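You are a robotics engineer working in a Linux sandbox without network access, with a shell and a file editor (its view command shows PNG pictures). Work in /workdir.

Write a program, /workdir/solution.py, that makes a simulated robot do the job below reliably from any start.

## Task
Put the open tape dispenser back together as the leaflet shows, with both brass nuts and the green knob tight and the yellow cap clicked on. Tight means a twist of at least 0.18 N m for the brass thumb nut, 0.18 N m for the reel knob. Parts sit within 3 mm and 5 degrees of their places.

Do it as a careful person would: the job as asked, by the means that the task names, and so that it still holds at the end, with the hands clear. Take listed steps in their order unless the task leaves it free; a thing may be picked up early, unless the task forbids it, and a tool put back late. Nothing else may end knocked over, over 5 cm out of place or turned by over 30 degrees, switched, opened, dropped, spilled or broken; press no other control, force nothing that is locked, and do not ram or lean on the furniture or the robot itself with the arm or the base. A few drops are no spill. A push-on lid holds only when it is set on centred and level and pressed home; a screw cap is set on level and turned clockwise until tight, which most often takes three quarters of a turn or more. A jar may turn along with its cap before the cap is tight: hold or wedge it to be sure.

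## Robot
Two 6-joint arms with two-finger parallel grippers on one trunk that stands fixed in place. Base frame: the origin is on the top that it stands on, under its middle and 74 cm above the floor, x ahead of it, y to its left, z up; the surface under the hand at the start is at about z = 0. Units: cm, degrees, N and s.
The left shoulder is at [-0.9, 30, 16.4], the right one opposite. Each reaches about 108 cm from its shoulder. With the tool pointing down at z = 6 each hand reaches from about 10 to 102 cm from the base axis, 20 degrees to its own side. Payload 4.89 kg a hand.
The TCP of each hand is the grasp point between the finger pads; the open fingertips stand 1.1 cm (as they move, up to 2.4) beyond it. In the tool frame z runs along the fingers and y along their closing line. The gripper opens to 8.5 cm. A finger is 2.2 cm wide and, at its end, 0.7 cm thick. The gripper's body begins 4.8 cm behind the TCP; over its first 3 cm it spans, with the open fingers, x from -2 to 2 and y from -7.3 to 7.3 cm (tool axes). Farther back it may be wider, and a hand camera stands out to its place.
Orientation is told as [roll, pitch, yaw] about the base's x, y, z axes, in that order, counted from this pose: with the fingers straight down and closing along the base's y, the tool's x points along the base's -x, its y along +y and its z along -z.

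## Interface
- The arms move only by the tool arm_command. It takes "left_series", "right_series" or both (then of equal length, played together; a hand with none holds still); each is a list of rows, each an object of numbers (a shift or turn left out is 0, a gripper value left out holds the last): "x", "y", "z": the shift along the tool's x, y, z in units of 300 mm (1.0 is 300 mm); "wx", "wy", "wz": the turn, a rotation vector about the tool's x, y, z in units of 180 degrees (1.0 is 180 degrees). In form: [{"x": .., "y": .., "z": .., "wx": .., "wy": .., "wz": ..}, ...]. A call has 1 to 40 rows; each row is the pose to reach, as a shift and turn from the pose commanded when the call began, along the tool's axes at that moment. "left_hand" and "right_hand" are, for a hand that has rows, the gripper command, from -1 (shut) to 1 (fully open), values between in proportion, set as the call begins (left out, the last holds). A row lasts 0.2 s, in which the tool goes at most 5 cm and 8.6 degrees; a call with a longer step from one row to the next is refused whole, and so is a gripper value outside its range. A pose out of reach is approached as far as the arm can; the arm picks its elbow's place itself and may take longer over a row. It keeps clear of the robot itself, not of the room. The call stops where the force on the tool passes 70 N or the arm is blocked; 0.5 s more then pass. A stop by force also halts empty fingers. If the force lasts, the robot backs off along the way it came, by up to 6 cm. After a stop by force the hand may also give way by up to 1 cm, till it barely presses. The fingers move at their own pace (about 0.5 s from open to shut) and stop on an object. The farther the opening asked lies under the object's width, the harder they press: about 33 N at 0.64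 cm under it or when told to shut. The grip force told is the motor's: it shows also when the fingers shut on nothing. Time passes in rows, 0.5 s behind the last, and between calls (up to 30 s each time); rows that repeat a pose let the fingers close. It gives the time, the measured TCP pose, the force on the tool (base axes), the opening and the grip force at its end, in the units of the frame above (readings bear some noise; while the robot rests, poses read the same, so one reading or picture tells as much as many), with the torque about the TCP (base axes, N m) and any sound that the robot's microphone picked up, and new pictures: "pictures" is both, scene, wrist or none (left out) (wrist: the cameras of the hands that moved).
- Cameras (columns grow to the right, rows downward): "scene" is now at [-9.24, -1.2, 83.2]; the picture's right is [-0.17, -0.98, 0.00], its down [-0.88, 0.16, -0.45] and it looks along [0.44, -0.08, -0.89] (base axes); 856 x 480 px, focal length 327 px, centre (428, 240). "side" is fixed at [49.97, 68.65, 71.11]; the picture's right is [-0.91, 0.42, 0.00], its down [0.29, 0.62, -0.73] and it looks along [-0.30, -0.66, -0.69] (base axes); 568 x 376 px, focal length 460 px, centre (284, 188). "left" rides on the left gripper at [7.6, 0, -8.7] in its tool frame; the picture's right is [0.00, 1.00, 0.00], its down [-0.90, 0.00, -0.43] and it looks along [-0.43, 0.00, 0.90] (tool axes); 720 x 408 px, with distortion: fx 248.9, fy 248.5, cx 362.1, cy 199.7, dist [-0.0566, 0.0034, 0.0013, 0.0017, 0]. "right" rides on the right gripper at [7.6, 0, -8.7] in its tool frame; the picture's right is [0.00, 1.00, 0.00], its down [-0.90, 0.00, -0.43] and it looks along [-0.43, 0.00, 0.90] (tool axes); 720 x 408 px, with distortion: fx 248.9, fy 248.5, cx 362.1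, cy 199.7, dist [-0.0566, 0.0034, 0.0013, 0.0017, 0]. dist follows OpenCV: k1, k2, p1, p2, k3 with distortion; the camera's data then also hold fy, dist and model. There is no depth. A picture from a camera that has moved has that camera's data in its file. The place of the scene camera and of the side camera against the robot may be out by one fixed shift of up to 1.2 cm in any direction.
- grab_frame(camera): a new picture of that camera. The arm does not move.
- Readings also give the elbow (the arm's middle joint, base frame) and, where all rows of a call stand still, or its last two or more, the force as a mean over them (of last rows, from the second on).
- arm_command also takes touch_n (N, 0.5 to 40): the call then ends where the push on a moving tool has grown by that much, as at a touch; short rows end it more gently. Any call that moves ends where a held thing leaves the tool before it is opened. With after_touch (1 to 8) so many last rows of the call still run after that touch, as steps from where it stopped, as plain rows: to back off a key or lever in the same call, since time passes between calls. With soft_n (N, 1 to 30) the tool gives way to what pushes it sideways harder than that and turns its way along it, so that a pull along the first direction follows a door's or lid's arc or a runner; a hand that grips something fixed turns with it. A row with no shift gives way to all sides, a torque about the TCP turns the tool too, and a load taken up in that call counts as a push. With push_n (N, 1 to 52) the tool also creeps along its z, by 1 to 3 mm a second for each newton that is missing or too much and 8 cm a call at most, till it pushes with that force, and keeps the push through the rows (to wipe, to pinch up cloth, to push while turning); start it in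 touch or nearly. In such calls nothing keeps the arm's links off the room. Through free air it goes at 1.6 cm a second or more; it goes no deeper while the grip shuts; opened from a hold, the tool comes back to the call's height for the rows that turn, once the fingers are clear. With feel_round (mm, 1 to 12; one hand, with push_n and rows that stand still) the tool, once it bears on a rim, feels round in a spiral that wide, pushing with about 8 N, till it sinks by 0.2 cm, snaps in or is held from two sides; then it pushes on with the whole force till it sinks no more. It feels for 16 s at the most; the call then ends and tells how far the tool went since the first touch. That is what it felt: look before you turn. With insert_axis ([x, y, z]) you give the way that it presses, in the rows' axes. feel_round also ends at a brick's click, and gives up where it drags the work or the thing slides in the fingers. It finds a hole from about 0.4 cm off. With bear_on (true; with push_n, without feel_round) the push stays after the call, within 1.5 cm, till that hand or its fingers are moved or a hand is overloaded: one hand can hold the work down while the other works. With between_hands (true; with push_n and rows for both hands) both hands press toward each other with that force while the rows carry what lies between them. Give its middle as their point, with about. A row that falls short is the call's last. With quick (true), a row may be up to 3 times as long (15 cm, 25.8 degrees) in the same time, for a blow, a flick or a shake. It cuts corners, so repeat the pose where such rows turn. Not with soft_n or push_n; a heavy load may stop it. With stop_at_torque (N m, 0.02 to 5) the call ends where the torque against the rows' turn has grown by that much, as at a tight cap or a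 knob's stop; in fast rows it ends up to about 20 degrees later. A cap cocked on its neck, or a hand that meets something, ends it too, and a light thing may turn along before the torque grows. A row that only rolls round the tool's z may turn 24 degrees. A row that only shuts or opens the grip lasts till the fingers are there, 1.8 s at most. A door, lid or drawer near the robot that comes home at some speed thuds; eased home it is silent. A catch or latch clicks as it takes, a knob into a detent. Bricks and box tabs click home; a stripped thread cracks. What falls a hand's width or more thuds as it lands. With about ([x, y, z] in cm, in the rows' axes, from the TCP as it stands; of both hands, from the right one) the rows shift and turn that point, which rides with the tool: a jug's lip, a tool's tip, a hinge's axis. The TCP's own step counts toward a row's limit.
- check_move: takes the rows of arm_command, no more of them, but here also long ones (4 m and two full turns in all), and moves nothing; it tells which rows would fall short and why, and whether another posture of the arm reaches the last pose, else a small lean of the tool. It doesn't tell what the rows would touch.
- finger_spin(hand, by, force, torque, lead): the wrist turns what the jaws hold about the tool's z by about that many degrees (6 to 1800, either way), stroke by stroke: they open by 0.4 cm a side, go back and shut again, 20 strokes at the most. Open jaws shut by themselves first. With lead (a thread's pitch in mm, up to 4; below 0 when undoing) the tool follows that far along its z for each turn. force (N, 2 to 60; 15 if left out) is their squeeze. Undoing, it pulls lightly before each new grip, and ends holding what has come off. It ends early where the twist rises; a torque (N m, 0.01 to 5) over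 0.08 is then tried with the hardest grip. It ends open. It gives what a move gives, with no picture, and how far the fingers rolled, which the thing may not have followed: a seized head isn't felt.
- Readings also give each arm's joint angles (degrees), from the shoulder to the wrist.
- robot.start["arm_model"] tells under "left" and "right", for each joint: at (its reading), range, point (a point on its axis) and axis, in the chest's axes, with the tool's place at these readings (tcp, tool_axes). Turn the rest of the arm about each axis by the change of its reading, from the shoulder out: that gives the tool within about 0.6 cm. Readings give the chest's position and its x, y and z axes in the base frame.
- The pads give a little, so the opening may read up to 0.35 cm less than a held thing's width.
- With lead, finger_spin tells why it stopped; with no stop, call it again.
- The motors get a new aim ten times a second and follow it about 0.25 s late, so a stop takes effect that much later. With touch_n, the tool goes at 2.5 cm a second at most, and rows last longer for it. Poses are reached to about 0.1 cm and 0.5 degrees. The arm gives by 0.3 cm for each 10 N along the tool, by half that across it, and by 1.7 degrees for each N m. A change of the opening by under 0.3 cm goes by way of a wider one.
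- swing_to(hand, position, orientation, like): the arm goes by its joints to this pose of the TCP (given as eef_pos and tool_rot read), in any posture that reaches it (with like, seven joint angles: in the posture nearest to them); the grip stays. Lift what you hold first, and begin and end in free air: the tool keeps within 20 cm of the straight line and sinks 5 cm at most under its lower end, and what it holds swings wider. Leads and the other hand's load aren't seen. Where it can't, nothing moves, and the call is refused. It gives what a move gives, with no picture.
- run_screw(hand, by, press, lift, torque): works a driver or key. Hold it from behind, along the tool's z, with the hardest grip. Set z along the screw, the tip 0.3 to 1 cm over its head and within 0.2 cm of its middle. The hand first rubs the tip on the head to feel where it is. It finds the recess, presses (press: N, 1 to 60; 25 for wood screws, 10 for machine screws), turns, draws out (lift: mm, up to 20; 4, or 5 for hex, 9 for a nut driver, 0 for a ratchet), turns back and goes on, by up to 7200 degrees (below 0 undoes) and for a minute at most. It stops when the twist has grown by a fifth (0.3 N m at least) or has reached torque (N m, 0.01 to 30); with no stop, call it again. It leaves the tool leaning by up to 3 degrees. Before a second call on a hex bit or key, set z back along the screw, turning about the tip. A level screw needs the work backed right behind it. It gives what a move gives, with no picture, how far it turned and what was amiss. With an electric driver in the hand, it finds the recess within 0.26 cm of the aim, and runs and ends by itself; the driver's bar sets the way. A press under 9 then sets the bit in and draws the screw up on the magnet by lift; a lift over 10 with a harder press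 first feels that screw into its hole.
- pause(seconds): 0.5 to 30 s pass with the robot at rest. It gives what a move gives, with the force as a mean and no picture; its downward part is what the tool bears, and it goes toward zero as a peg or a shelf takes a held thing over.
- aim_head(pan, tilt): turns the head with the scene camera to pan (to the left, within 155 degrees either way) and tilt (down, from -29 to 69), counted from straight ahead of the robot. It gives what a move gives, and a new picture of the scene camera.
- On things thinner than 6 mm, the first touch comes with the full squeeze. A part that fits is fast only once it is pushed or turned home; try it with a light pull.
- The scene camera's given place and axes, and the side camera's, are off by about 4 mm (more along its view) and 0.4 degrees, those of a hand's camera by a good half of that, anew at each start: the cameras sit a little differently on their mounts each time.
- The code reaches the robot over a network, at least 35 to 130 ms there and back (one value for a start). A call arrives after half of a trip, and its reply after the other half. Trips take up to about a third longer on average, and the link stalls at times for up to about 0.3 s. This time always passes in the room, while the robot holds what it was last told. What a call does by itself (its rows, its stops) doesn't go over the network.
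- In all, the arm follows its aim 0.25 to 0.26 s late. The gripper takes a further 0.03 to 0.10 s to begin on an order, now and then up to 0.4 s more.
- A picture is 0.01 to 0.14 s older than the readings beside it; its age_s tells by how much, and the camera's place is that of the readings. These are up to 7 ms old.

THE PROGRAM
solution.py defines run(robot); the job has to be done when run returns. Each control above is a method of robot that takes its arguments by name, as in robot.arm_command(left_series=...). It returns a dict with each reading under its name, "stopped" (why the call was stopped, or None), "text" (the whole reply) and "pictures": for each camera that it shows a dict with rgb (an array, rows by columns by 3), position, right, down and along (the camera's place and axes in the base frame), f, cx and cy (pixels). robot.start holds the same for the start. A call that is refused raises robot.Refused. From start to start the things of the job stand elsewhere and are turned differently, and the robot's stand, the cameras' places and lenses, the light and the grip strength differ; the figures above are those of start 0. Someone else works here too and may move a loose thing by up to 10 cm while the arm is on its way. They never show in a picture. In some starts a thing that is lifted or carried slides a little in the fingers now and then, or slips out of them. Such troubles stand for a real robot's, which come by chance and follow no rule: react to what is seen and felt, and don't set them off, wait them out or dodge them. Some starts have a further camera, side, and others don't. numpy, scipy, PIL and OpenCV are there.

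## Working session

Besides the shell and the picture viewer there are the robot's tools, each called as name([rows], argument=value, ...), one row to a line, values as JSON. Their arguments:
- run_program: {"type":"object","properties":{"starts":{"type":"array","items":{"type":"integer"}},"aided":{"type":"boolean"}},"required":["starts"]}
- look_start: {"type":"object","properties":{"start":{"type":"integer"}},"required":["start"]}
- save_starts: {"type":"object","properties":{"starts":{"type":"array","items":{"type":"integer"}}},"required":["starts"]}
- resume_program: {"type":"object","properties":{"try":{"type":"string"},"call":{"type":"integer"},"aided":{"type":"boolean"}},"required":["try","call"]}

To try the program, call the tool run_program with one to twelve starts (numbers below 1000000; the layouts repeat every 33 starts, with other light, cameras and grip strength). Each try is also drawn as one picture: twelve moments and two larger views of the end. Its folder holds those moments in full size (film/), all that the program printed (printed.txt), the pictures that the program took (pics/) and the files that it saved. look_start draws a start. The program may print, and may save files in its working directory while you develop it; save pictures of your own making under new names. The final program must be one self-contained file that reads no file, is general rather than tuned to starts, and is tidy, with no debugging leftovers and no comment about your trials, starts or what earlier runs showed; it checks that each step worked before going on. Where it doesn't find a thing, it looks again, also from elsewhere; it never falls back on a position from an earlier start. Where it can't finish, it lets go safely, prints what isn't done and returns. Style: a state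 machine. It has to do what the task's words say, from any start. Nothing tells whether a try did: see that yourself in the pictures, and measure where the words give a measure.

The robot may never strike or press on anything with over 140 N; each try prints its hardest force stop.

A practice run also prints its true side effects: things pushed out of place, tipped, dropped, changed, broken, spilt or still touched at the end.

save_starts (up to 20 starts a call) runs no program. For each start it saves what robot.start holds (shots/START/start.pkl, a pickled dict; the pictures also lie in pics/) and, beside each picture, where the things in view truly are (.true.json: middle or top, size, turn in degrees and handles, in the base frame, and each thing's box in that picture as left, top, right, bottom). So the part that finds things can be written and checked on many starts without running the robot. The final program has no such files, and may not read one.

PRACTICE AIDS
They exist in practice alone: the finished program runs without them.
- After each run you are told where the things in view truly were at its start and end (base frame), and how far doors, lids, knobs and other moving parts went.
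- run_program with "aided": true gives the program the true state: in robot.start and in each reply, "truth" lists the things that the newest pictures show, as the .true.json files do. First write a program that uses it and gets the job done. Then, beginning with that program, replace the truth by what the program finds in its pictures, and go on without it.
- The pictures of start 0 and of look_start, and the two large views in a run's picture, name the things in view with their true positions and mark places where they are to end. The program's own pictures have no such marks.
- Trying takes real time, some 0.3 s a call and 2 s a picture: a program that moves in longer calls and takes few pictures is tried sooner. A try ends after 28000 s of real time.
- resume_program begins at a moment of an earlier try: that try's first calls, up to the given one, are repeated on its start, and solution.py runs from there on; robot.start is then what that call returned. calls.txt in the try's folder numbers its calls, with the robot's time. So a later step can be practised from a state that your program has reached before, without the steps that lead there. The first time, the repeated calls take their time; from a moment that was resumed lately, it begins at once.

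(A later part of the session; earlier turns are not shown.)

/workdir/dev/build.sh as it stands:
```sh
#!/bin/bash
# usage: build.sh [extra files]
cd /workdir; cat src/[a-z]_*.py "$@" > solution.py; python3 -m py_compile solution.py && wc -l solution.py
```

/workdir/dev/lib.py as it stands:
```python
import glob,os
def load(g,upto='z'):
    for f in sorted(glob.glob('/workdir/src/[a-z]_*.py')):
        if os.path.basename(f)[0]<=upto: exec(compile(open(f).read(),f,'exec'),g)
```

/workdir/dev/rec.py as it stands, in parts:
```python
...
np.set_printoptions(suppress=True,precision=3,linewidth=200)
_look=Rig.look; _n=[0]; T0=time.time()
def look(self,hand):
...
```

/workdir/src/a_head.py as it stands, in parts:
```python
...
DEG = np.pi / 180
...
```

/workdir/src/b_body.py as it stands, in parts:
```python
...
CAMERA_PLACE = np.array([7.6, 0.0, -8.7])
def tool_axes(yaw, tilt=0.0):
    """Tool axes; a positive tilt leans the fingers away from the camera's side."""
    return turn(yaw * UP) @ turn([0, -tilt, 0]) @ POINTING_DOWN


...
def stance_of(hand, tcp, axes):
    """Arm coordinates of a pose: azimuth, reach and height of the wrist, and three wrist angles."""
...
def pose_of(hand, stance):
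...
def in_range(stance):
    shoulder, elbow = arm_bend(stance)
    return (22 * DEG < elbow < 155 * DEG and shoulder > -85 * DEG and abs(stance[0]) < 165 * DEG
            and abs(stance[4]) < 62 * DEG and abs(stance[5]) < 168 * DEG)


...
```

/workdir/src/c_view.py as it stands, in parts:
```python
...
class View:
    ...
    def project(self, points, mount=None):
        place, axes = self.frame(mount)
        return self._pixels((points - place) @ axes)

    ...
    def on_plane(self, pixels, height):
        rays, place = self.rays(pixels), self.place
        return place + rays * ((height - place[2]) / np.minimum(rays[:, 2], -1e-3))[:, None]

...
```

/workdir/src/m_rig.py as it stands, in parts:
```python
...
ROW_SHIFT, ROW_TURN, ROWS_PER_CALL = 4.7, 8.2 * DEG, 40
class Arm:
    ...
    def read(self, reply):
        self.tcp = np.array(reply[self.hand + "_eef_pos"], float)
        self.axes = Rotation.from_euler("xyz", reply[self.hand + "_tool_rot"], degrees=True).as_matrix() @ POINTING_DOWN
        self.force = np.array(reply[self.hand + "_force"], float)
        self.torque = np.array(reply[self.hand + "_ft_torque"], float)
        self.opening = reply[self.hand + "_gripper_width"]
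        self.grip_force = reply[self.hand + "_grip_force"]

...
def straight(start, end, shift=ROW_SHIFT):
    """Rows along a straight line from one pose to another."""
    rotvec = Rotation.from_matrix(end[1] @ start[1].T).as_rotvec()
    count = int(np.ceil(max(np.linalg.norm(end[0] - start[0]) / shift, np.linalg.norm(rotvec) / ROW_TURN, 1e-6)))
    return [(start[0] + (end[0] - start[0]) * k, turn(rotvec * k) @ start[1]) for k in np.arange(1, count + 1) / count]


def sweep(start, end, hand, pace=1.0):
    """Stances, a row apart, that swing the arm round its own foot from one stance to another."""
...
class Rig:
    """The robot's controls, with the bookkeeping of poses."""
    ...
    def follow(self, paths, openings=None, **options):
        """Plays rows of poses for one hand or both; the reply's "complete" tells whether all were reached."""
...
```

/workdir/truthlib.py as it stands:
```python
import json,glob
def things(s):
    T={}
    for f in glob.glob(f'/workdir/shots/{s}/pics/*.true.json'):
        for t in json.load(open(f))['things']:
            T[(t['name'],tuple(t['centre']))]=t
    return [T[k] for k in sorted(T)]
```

```bash
cd /workdir; for d in runs/006*; do stat -c '%n %y' $d/v000.pkl $d/film.png | cut -c1-60; done
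cat >> dev/lib.py <<'E'
import pickle, cv2, numpy as np
np.set_printoptions(suppress=True,precision=3,linewidth=200)
def getview(g,f,mounts=None):
    d=pickle.load(open(f,'rb')); p=dict(d['pic']); p['rgb']=cv2.imdecode(p['rgb'],1)
    hand=d['hand']; B=[g['HEAD_POLE']]
    for h,(tcp,axes,w,aim) in d['arms'].items():
        b=g['arm_balls'](h,g['stance_of'](h,tcp,axes)); B+=list(b if h!=hand else b[:2])
    v=g['View'](hand,p,d['mount'].copy() if mounts is None else mounts[hand],d['arms'][hand][2],np.vstack(B))
    v.truth=d['truth']; v.arm=d['arms'][hand]; v.rec=d
    return v
def sheet(ims,cols,path):
    from PIL import Image
    h=max(i.shape[0] for i in ims); w=max(i.shape[1] for i in ims)
    W=np.zeros((h*((len(ims)+cols-1)//cols),w*cols,3),np.uint8)
    for k,i in enumerate(ims):
        if i.ndim==2: i=np.dstack([i]*3)
        W[k//cols*h:k//cols*h+i.shape[0],k%cols*w:k%cols*w+i.shape[1]]=np.clip(i,0,255)
    Image.fromarray(W).save('/workdir/pics/'+path)
E
cat > dev/k2.py <<'E'
import sys; sys.path.insert(0,'/workdir/dev')
import lib; lib.load(globals())
for i in range(10,18):
    v=lib.getview(globals(),'runs/006_start0/v%03d.pkl'%i)
    c=v.colour; red=((c[...,0]-np.maximum(c[...,1],c[...,2]))>60)
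    lab,n=ndimage.label(red); k=np.argmax(np.bincount(lab.ravel())[1:])+1
    m=ndimage.binary_fill_holes(lab==k); r,cc=np.nonzero(m)
    P=v.on_plane(np.c_[cc,r],2.6); print(v.arm[0],v.given_place,P.mean(0),cc.mean().round(2),r.mean().round(2))
V=[lib.getview(globals(),'runs/006_start9/v%03d.pkl'%i) for i in range(10)]
lib.sheet([np.where(v.clear[...,None],v.rgb,v.rgb//2+60) for v in V],2,'a.png')
E
python3 dev/k2.py
```

```text
runs/006_start0/v000.pkl 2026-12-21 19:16:06.544813751 +0000
runs/006_start0/film.png 1970-01-01 00:00:00.000000000 +0000
runs/006_start1/v000.pkl 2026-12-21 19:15:34.602710163 +0000
runs/006_start1/film.png 1970-01-01 00:00:00.000000000 +0000
runs/006_start17/v000.pkl 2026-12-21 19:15:34.659759981 +000
runs/006_start17/film.png 1970-01-01 00:00:00.000000000 +000
runs/006_start26/v000.pkl 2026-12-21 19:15:33.266027807 +000
runs/006_start26/film.png 1970-01-01 00:00:00.000000000 +000
runs/006_start3/v000.pkl 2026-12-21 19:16:07.691925238 +0000
runs/006_start3/film.png 1970-01-01 00:00:00.000000000 +0000
runs/006_start9/v000.pkl 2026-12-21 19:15:33.253346828 +0000
runs/006_start9/film.png 1970-01-01 00:00:00.000000000 +0000
[42.02 11.76  9.99] [34.46 11.73 18.63] [40.591 11.904  2.6  ] 365.0 180.34
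[41.92 11.94  9.93] [34.39 11.96 18.56] [40.59  11.943  2.6  ] 362.33 181.4
[42.03 11.95  9.93] [34.49 11.96 18.58] [40.616 11.944  2.6  ] 362.3 180.35
[41.98 11.95  9.98] [34.41 11.94 18.63] [40.578 11.962  2.6  ] 362.85 180.64
[41.95 11.95 10.04] [34.4  11.94 18.68] [40.585 11.924  2.6  ] 362.3 180.63
[41.94 11.94  9.99] [34.38 11.95 18.61] [40.592 11.915  2.6  ] 362.01 181.32
[42.01 11.89  9.99] [34.45 11.89 18.64] [40.603 11.915  2.6  ] 362.9 180.32
[41.98 11.87 10.07] [34.44 11.89 18.73] [40.597 11.953  2.6  ] 363.39 180.04
```

View /workdir/pics/a.png

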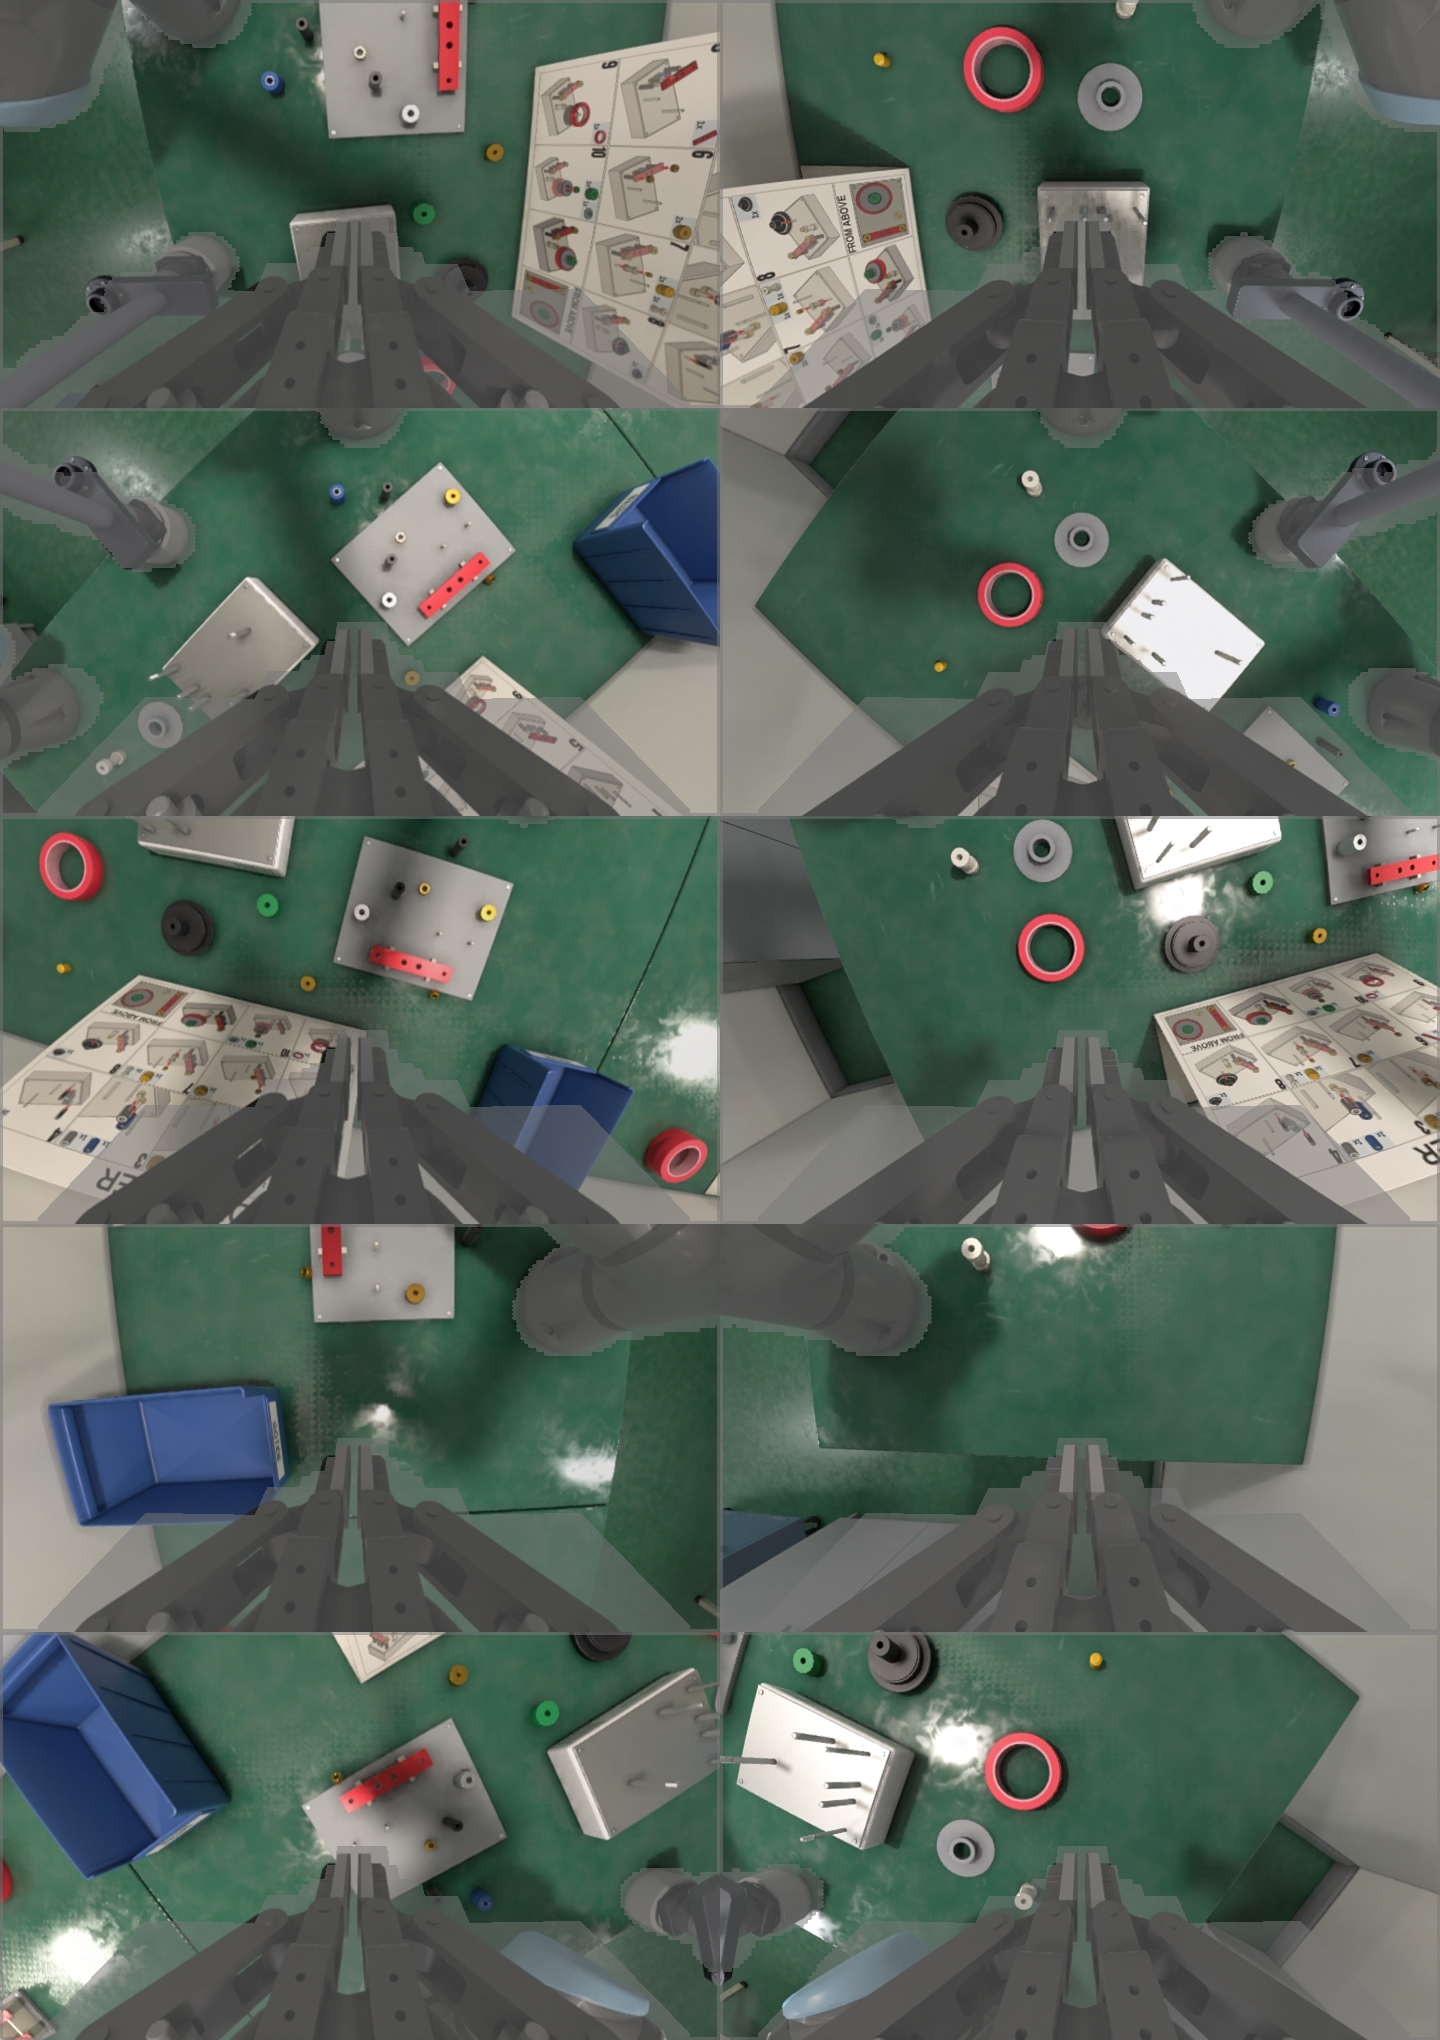

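```bash
cd /workdir; python3 - <<'E'
s=open('dev/rec.py').read()
s=s.replace("_look=Rig.look;","""_log=open('log.txt','w',buffering=1); _print=print
def print(*a,**k):
    _print(*a,**k,file=_log)
_look=Rig.look;""")
open('dev/rec.py','w').write(s)
E
cat > dev/util.py <<'E'
def goto(rig,h,p,R,opening=None,hold=2,**kw):
    A=rig.arms[h]; P=[pose_of(h,k) for k in sweep(A.stance,stance_of(h,np.array(p,float),R),h)]
    return rig.follow({h:P+P[-1:]*hold},{h:opening},**kw)
def line(rig,h,p,R=None,opening=None,hold=0,shift=ROW_SHIFT,**kw):
    A=rig.arms[h]; P=straight(A.aim,(np.array(p,float),A.aim[1] if R is None else R),shift)
    return rig.follow({h:P+P[-1:]*hold},{h:opening},**kw)
def peek(rig,h,target,dist,yaw,tilt=0,up=12,opening=None):
    R=tool_axes(yaw*DEG,tilt*DEG); a=(25.5-up)*DEG
    p=np.array(target,float)-R@np.array([-np.sin(a),0,np.cos(a)])*dist-R@CAMERA_PLACE
    q=stance_of(h,p,R); print('peek',target,p,in_range(q))
    if not in_range(q): return
    goto(rig,h,p,R,opening); return rig.look(h)
E
cat > dev/t5.py <<'E'
def run(robot):
    rig=Rig(robot)
    T={}
    for t in robot.start['truth']: T.setdefault(t['name'].split()[-1],[]).append(np.array(t['centre']))
    goto(rig,'left',[45,60,30],tool_axes(0))
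    h='right'; c=np.array([34.8,5,6.])
    goto(rig,h,[35,-5,25],tool_axes(0))
    for yaw,tilt,d,off in [(0,-10,22,(0,0,0)),(0,20,20,(0,0,1)),(0,0,17,(0,6,2)),(45,0,18,(0,6,2)),(90,-10,22,(0,0,0)),(90,25,21,(0,2,2)),(90,0,17,(0,6,2)),(135,0,18,(0,4,2)),(180,-10,22,(0,0,0)),(180,0,17,(0,-4,2)),(90,0,16,(0,-4,3)),(0,0,16,(0,-4,3)),(-90,0,18,(0,4,2)),(-90,-10,22,(0,0,0))]:
        peek(rig,h,c+off,d,yaw,tilt)
    for n in ['hub','roll','knob','flange']:
        p=T[n][0]
        for yaw,tilt in [(0,0),(45,25)] if n!='flange' else [(120,0),(120,25)]:
            goto(rig,h,rig.arms[h].aim[0]*[1,1,0]+[0,0,20],rig.arms[h].aim[1],hold=0)
            goto(rig,h,p*[1,1,0]+[0,0,20],tool_axes(yaw*DEG,tilt*DEG),hold=0)
            peek(rig,h,p,16.5 if n in('hub','roll') else 14.5,yaw,tilt,up=0)
    goto(rig,h,rig.arms[h].aim[0]*[1,1,0]+[0,0,25],rig.arms[h].aim[1],hold=0)
    goto(rig,h,[45,-50,30],tool_axes(0))
    h='left'
    goto(rig,h,[45,10,25],tool_axes(0))
    R=tool_axes(0,28*DEG); n=np.array([-0.81,0,0.59]); up=np.array([0.59,0,0.81]); c=np.array([64.2,5,13.3])
    for u,v in [(5,8),(-4,8),(-4,-1),(5,-9)]:
        cam=c+up*(v+1)+np.array([0,u,0])+n*15
        goto(rig,h,cam-R@CAMERA_PLACE,R); rig.look(h)
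E
dev/build.sh dev/rec.py dev/util.py dev/t5.py; python3 -c "
from truthlib import *
for t in things(10): print(t['name'],t['centre'])"
```

```text
390 solution.py
brass bush [33.7, 47.3, 0.5]
brass bush [49.0, 42.0, 0.5]
brass thumb nut [36.2, 39.0, 1.6]
brass thumb nut [46.0, 8.7, 0.8]
bridge bar [40.7, 32.0, 2.3]
guide spool [23.9, 15.9, 2.0]
open dispenser case [34.8, 5.0, 5.6]
pillar sleeve [8.1, 28.3, 2.0]
pillar sleeve [34.5, 31.4, 2.8]
reel flange [15.2, -27.9, 0.8]
reel hub [37.3, -15.9, 2.3]
reel knob [50.1, -17.0, 0.8]
ribbed feed roller [46.3, -4.7, 1.5]
rubber pinch roller [15.4, -2.1, 1.5]
shaft cap [20.0, -17.9, 0.7]
small tape roll [46.1, -35.2, 1.0]
```

run_program(starts=[10], aided=true)

```text
start 10: the program ran to its end; ended at 91 s after 69 calls; force stops 0; side effects: none; picture: runs/007_start10/film.png
truly, at the start (base frame, cm): open dispenser case middle [34.8, 5.0, 5.6], turned -90.0 degrees; brass bush middle [33.7, 47.3, 0.5], turned -68.0 degrees; pillar sleeve middle [34.5, 31.4, 2.8], turned -116.0 degrees; brass bush middle [49.0, 42.0, 0.5], turned -84.0 degrees; pillar sleeve middle [8.1, 28.3, 2.0], turned 172.0 degrees; ribbed feed roller middle [46.3, -4.7, 1.5], turned -149.0 degrees; rubber pinch roller middle [15.4, -2.1, 1.5], turned 168.0 degrees; bridge bar middle [40.7, 32.0, 2.3], turned 0.0 degrees; guide spool middle [23.9, 15.9, 2.0], turned 116.0 degrees; reel hub middle [37.3, -15.9, 2.3], turned 145.0 degrees; small tape roll middle [46.1, -35.2, 1.0], turned -175.0 degrees; reel flange middle [15.2, -27.9, 0.8], turned -115.0 degrees; brass thumb nut middle [36.2, 39.0, 1.6], turned 107.0 degrees; brass thumb nut middle [46.0, 8.7, 0.8], turned 108.0 degrees; shaft cap middle [20.0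, -17.9, 0.7], turned -92.0 degrees; reel knob middle [50.1, -17.0, 0.8], turned -45.0 degrees
truly, at the end (base frame, cm): open dispenser case middle [34.8, 5.0, 5.6], turned -90.0 degrees; brass bush middle [33.7, 47.3, 0.5], turned -68.0 degrees; pillar sleeve middle [34.5, 31.4, 2.8], turned -116.0 degrees; brass bush middle [49.0, 42.0, 0.5], turned -84.0 degrees; pillar sleeve middle [8.1, 28.3, 2.0], turned 172.0 degrees; ribbed feed roller middle [46.3, -4.7, 1.5], turned -149.0 degrees; rubber pinch roller middle [15.4, -2.1, 1.5], turned 168.0 degrees; bridge bar middle [40.7, 32.0, 2.3], turned 0.0 degrees; guide spool middle [23.9, 15.9, 2.0], turned 116.0 degrees; reel hub middle [37.3, -15.9, 2.3], turned 145.0 degrees; small tape roll middle [46.1, -35.2, 1.0], turned -175.0 degrees; reel flange middle [15.2, -27.9, 0.8], turned -115.0 degrees; brass thumb nut middle [36.2, 39.0, 1.6], turned 107.0 degrees; brass thumb nut middle [46.0, 8.7, 0.8], turned 108.0 degrees; shaft cap middle [20.0, -17.9, 0.7], turned -92.0 degrees; reel knob middle [50.1, -17.0, 0.8], turned -45.0 degrees
```

```bash
cd /workdir; grep -c . runs/007_start10/log.txt; grep -E "peek|view|reach" runs/007_start10/log.txt | cut -c1-100 | tr '\n' ';' | cut -c1-1800; cat > dev/k3.py <<'E'
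import sys,glob; sys.path.insert(0,'/workdir/dev')
import lib; lib.load(globals())
V=[lib.getview(globals(),f) for f in sorted(glob.glob('runs/007_start10/v*.pkl'))]
def crop(v,p,w,h,z):
    c=v.project(np.array(p,float)); x0=int(np.clip(c[0]-w/2,0,720-w)); y0=int(np.clip(c[1]-h/2,0,408-h))
    return cv2.resize(v.rgb[y0:y0+h,x0:x0+w],None,fx=z,fy=z,interpolation=cv2.INTER_CUBIC)
lib.sheet([crop(V[i],[34.8,8,7],330,230,2.6) for i in (0,1,2,5,6,9)],2,'a.png')
n=len(V)
lib.sheet([cv2.resize(v.rgb[110:290,270:450],None,fx=2.4,fy=2.4,interpolation=cv2.INTER_CUBIC) for v in V[-12:-4]]+[cv2.resize(v.rgb[20:200,270:450][::-1,::-1],None,fx=2.4,fy=2.4,interpolation=cv2.INTER_CUBIC) for v in V[-4:]],4,'b.png')
E
python3 dev/k3.py
```

```text
91
peek [34.8  5.   6. ] [39.431  5.    18.071] True;view 0 right;peek [34.8  5.   7. ] [33.878  5.    18.102] True;view 1 right;peek [34.8 11.   8. ] [38.431 11.    15.83 ] True;view 2 right;peek [34.8 11.   8. ] [37.203 13.403 16.803] True;view 3 right;peek [34.8  5.   6. ] [34.8    9.631 18.071] True;view 4 right;peek [34.8  7.   8. ] [34.8    4.492 19.762] True;view 5 right;peek [34.8 11.   8. ] [34.8   14.631 15.83 ] True;view 6 right;peek [34.8  9.   8. ] [32.397 11.403 16.803] True;view 7 right;peek [34.8  5.   6. ] [30.169  5.    18.071] True;view 8 right;peek [34.8  1.   8. ] [31.169  1.    15.83 ] True;view 9 right;peek [34.8  1.   9. ] [34.8    4.865 15.858] True;view 10 right;peek [34.8  1.   9. ] [38.665  1.    15.858] True;view 11 right;peek [34.8  9.   8. ] [34.8    5.602 16.803] True;view 12 right;peek [34.8  5.   6. ] [34.8    0.369 18.071] True;view 13 right;peek [ 37.3 -15.9   2.3] [ 37.797 -15.9     8.493] True;view 14 right;peek [ 37.3 -15.9   2.3] [ 35.768 -17.432   8.122] True;view 15 right;peek [ 46.1 -35.2   1. ] [ 46.597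 -35.2     7.193] True;view 16 right;peek [ 46.1 -35.2   1. ] [ 44.568 -36.732   6.822] True;view 17 right;peek [ 50.1 -17.    0.8] [ 51.458 -17.      5.187] True;view 18 right;peek [ 50.1 -17.    0.8] [ 49.659 -17.441   5.35 ] True;view 19 right;  74.1 [181 4.6] arm_co r n=10 {} -> [ 19.48 -27.14  19.22] [-2.9, -1.1, 111.0] F[-0.3 -0.3 -0.6] T[;peek [ 15.2 -27.9   0.8] [ 14.521 -26.724   5.187] False;  75.7 [185 2.3] arm_co r n=4 {} -> [ 19.32 -27.2   20.07] [-2.4, -1.7, 111.4] F[-0.6  0.1  0.2] T[-;peek [ 15.2 -27.9   0.8] [ 15.512 -28.44    5.35 ] False;view 20 left;view 21 left;view 22 left;view 23 left;
```

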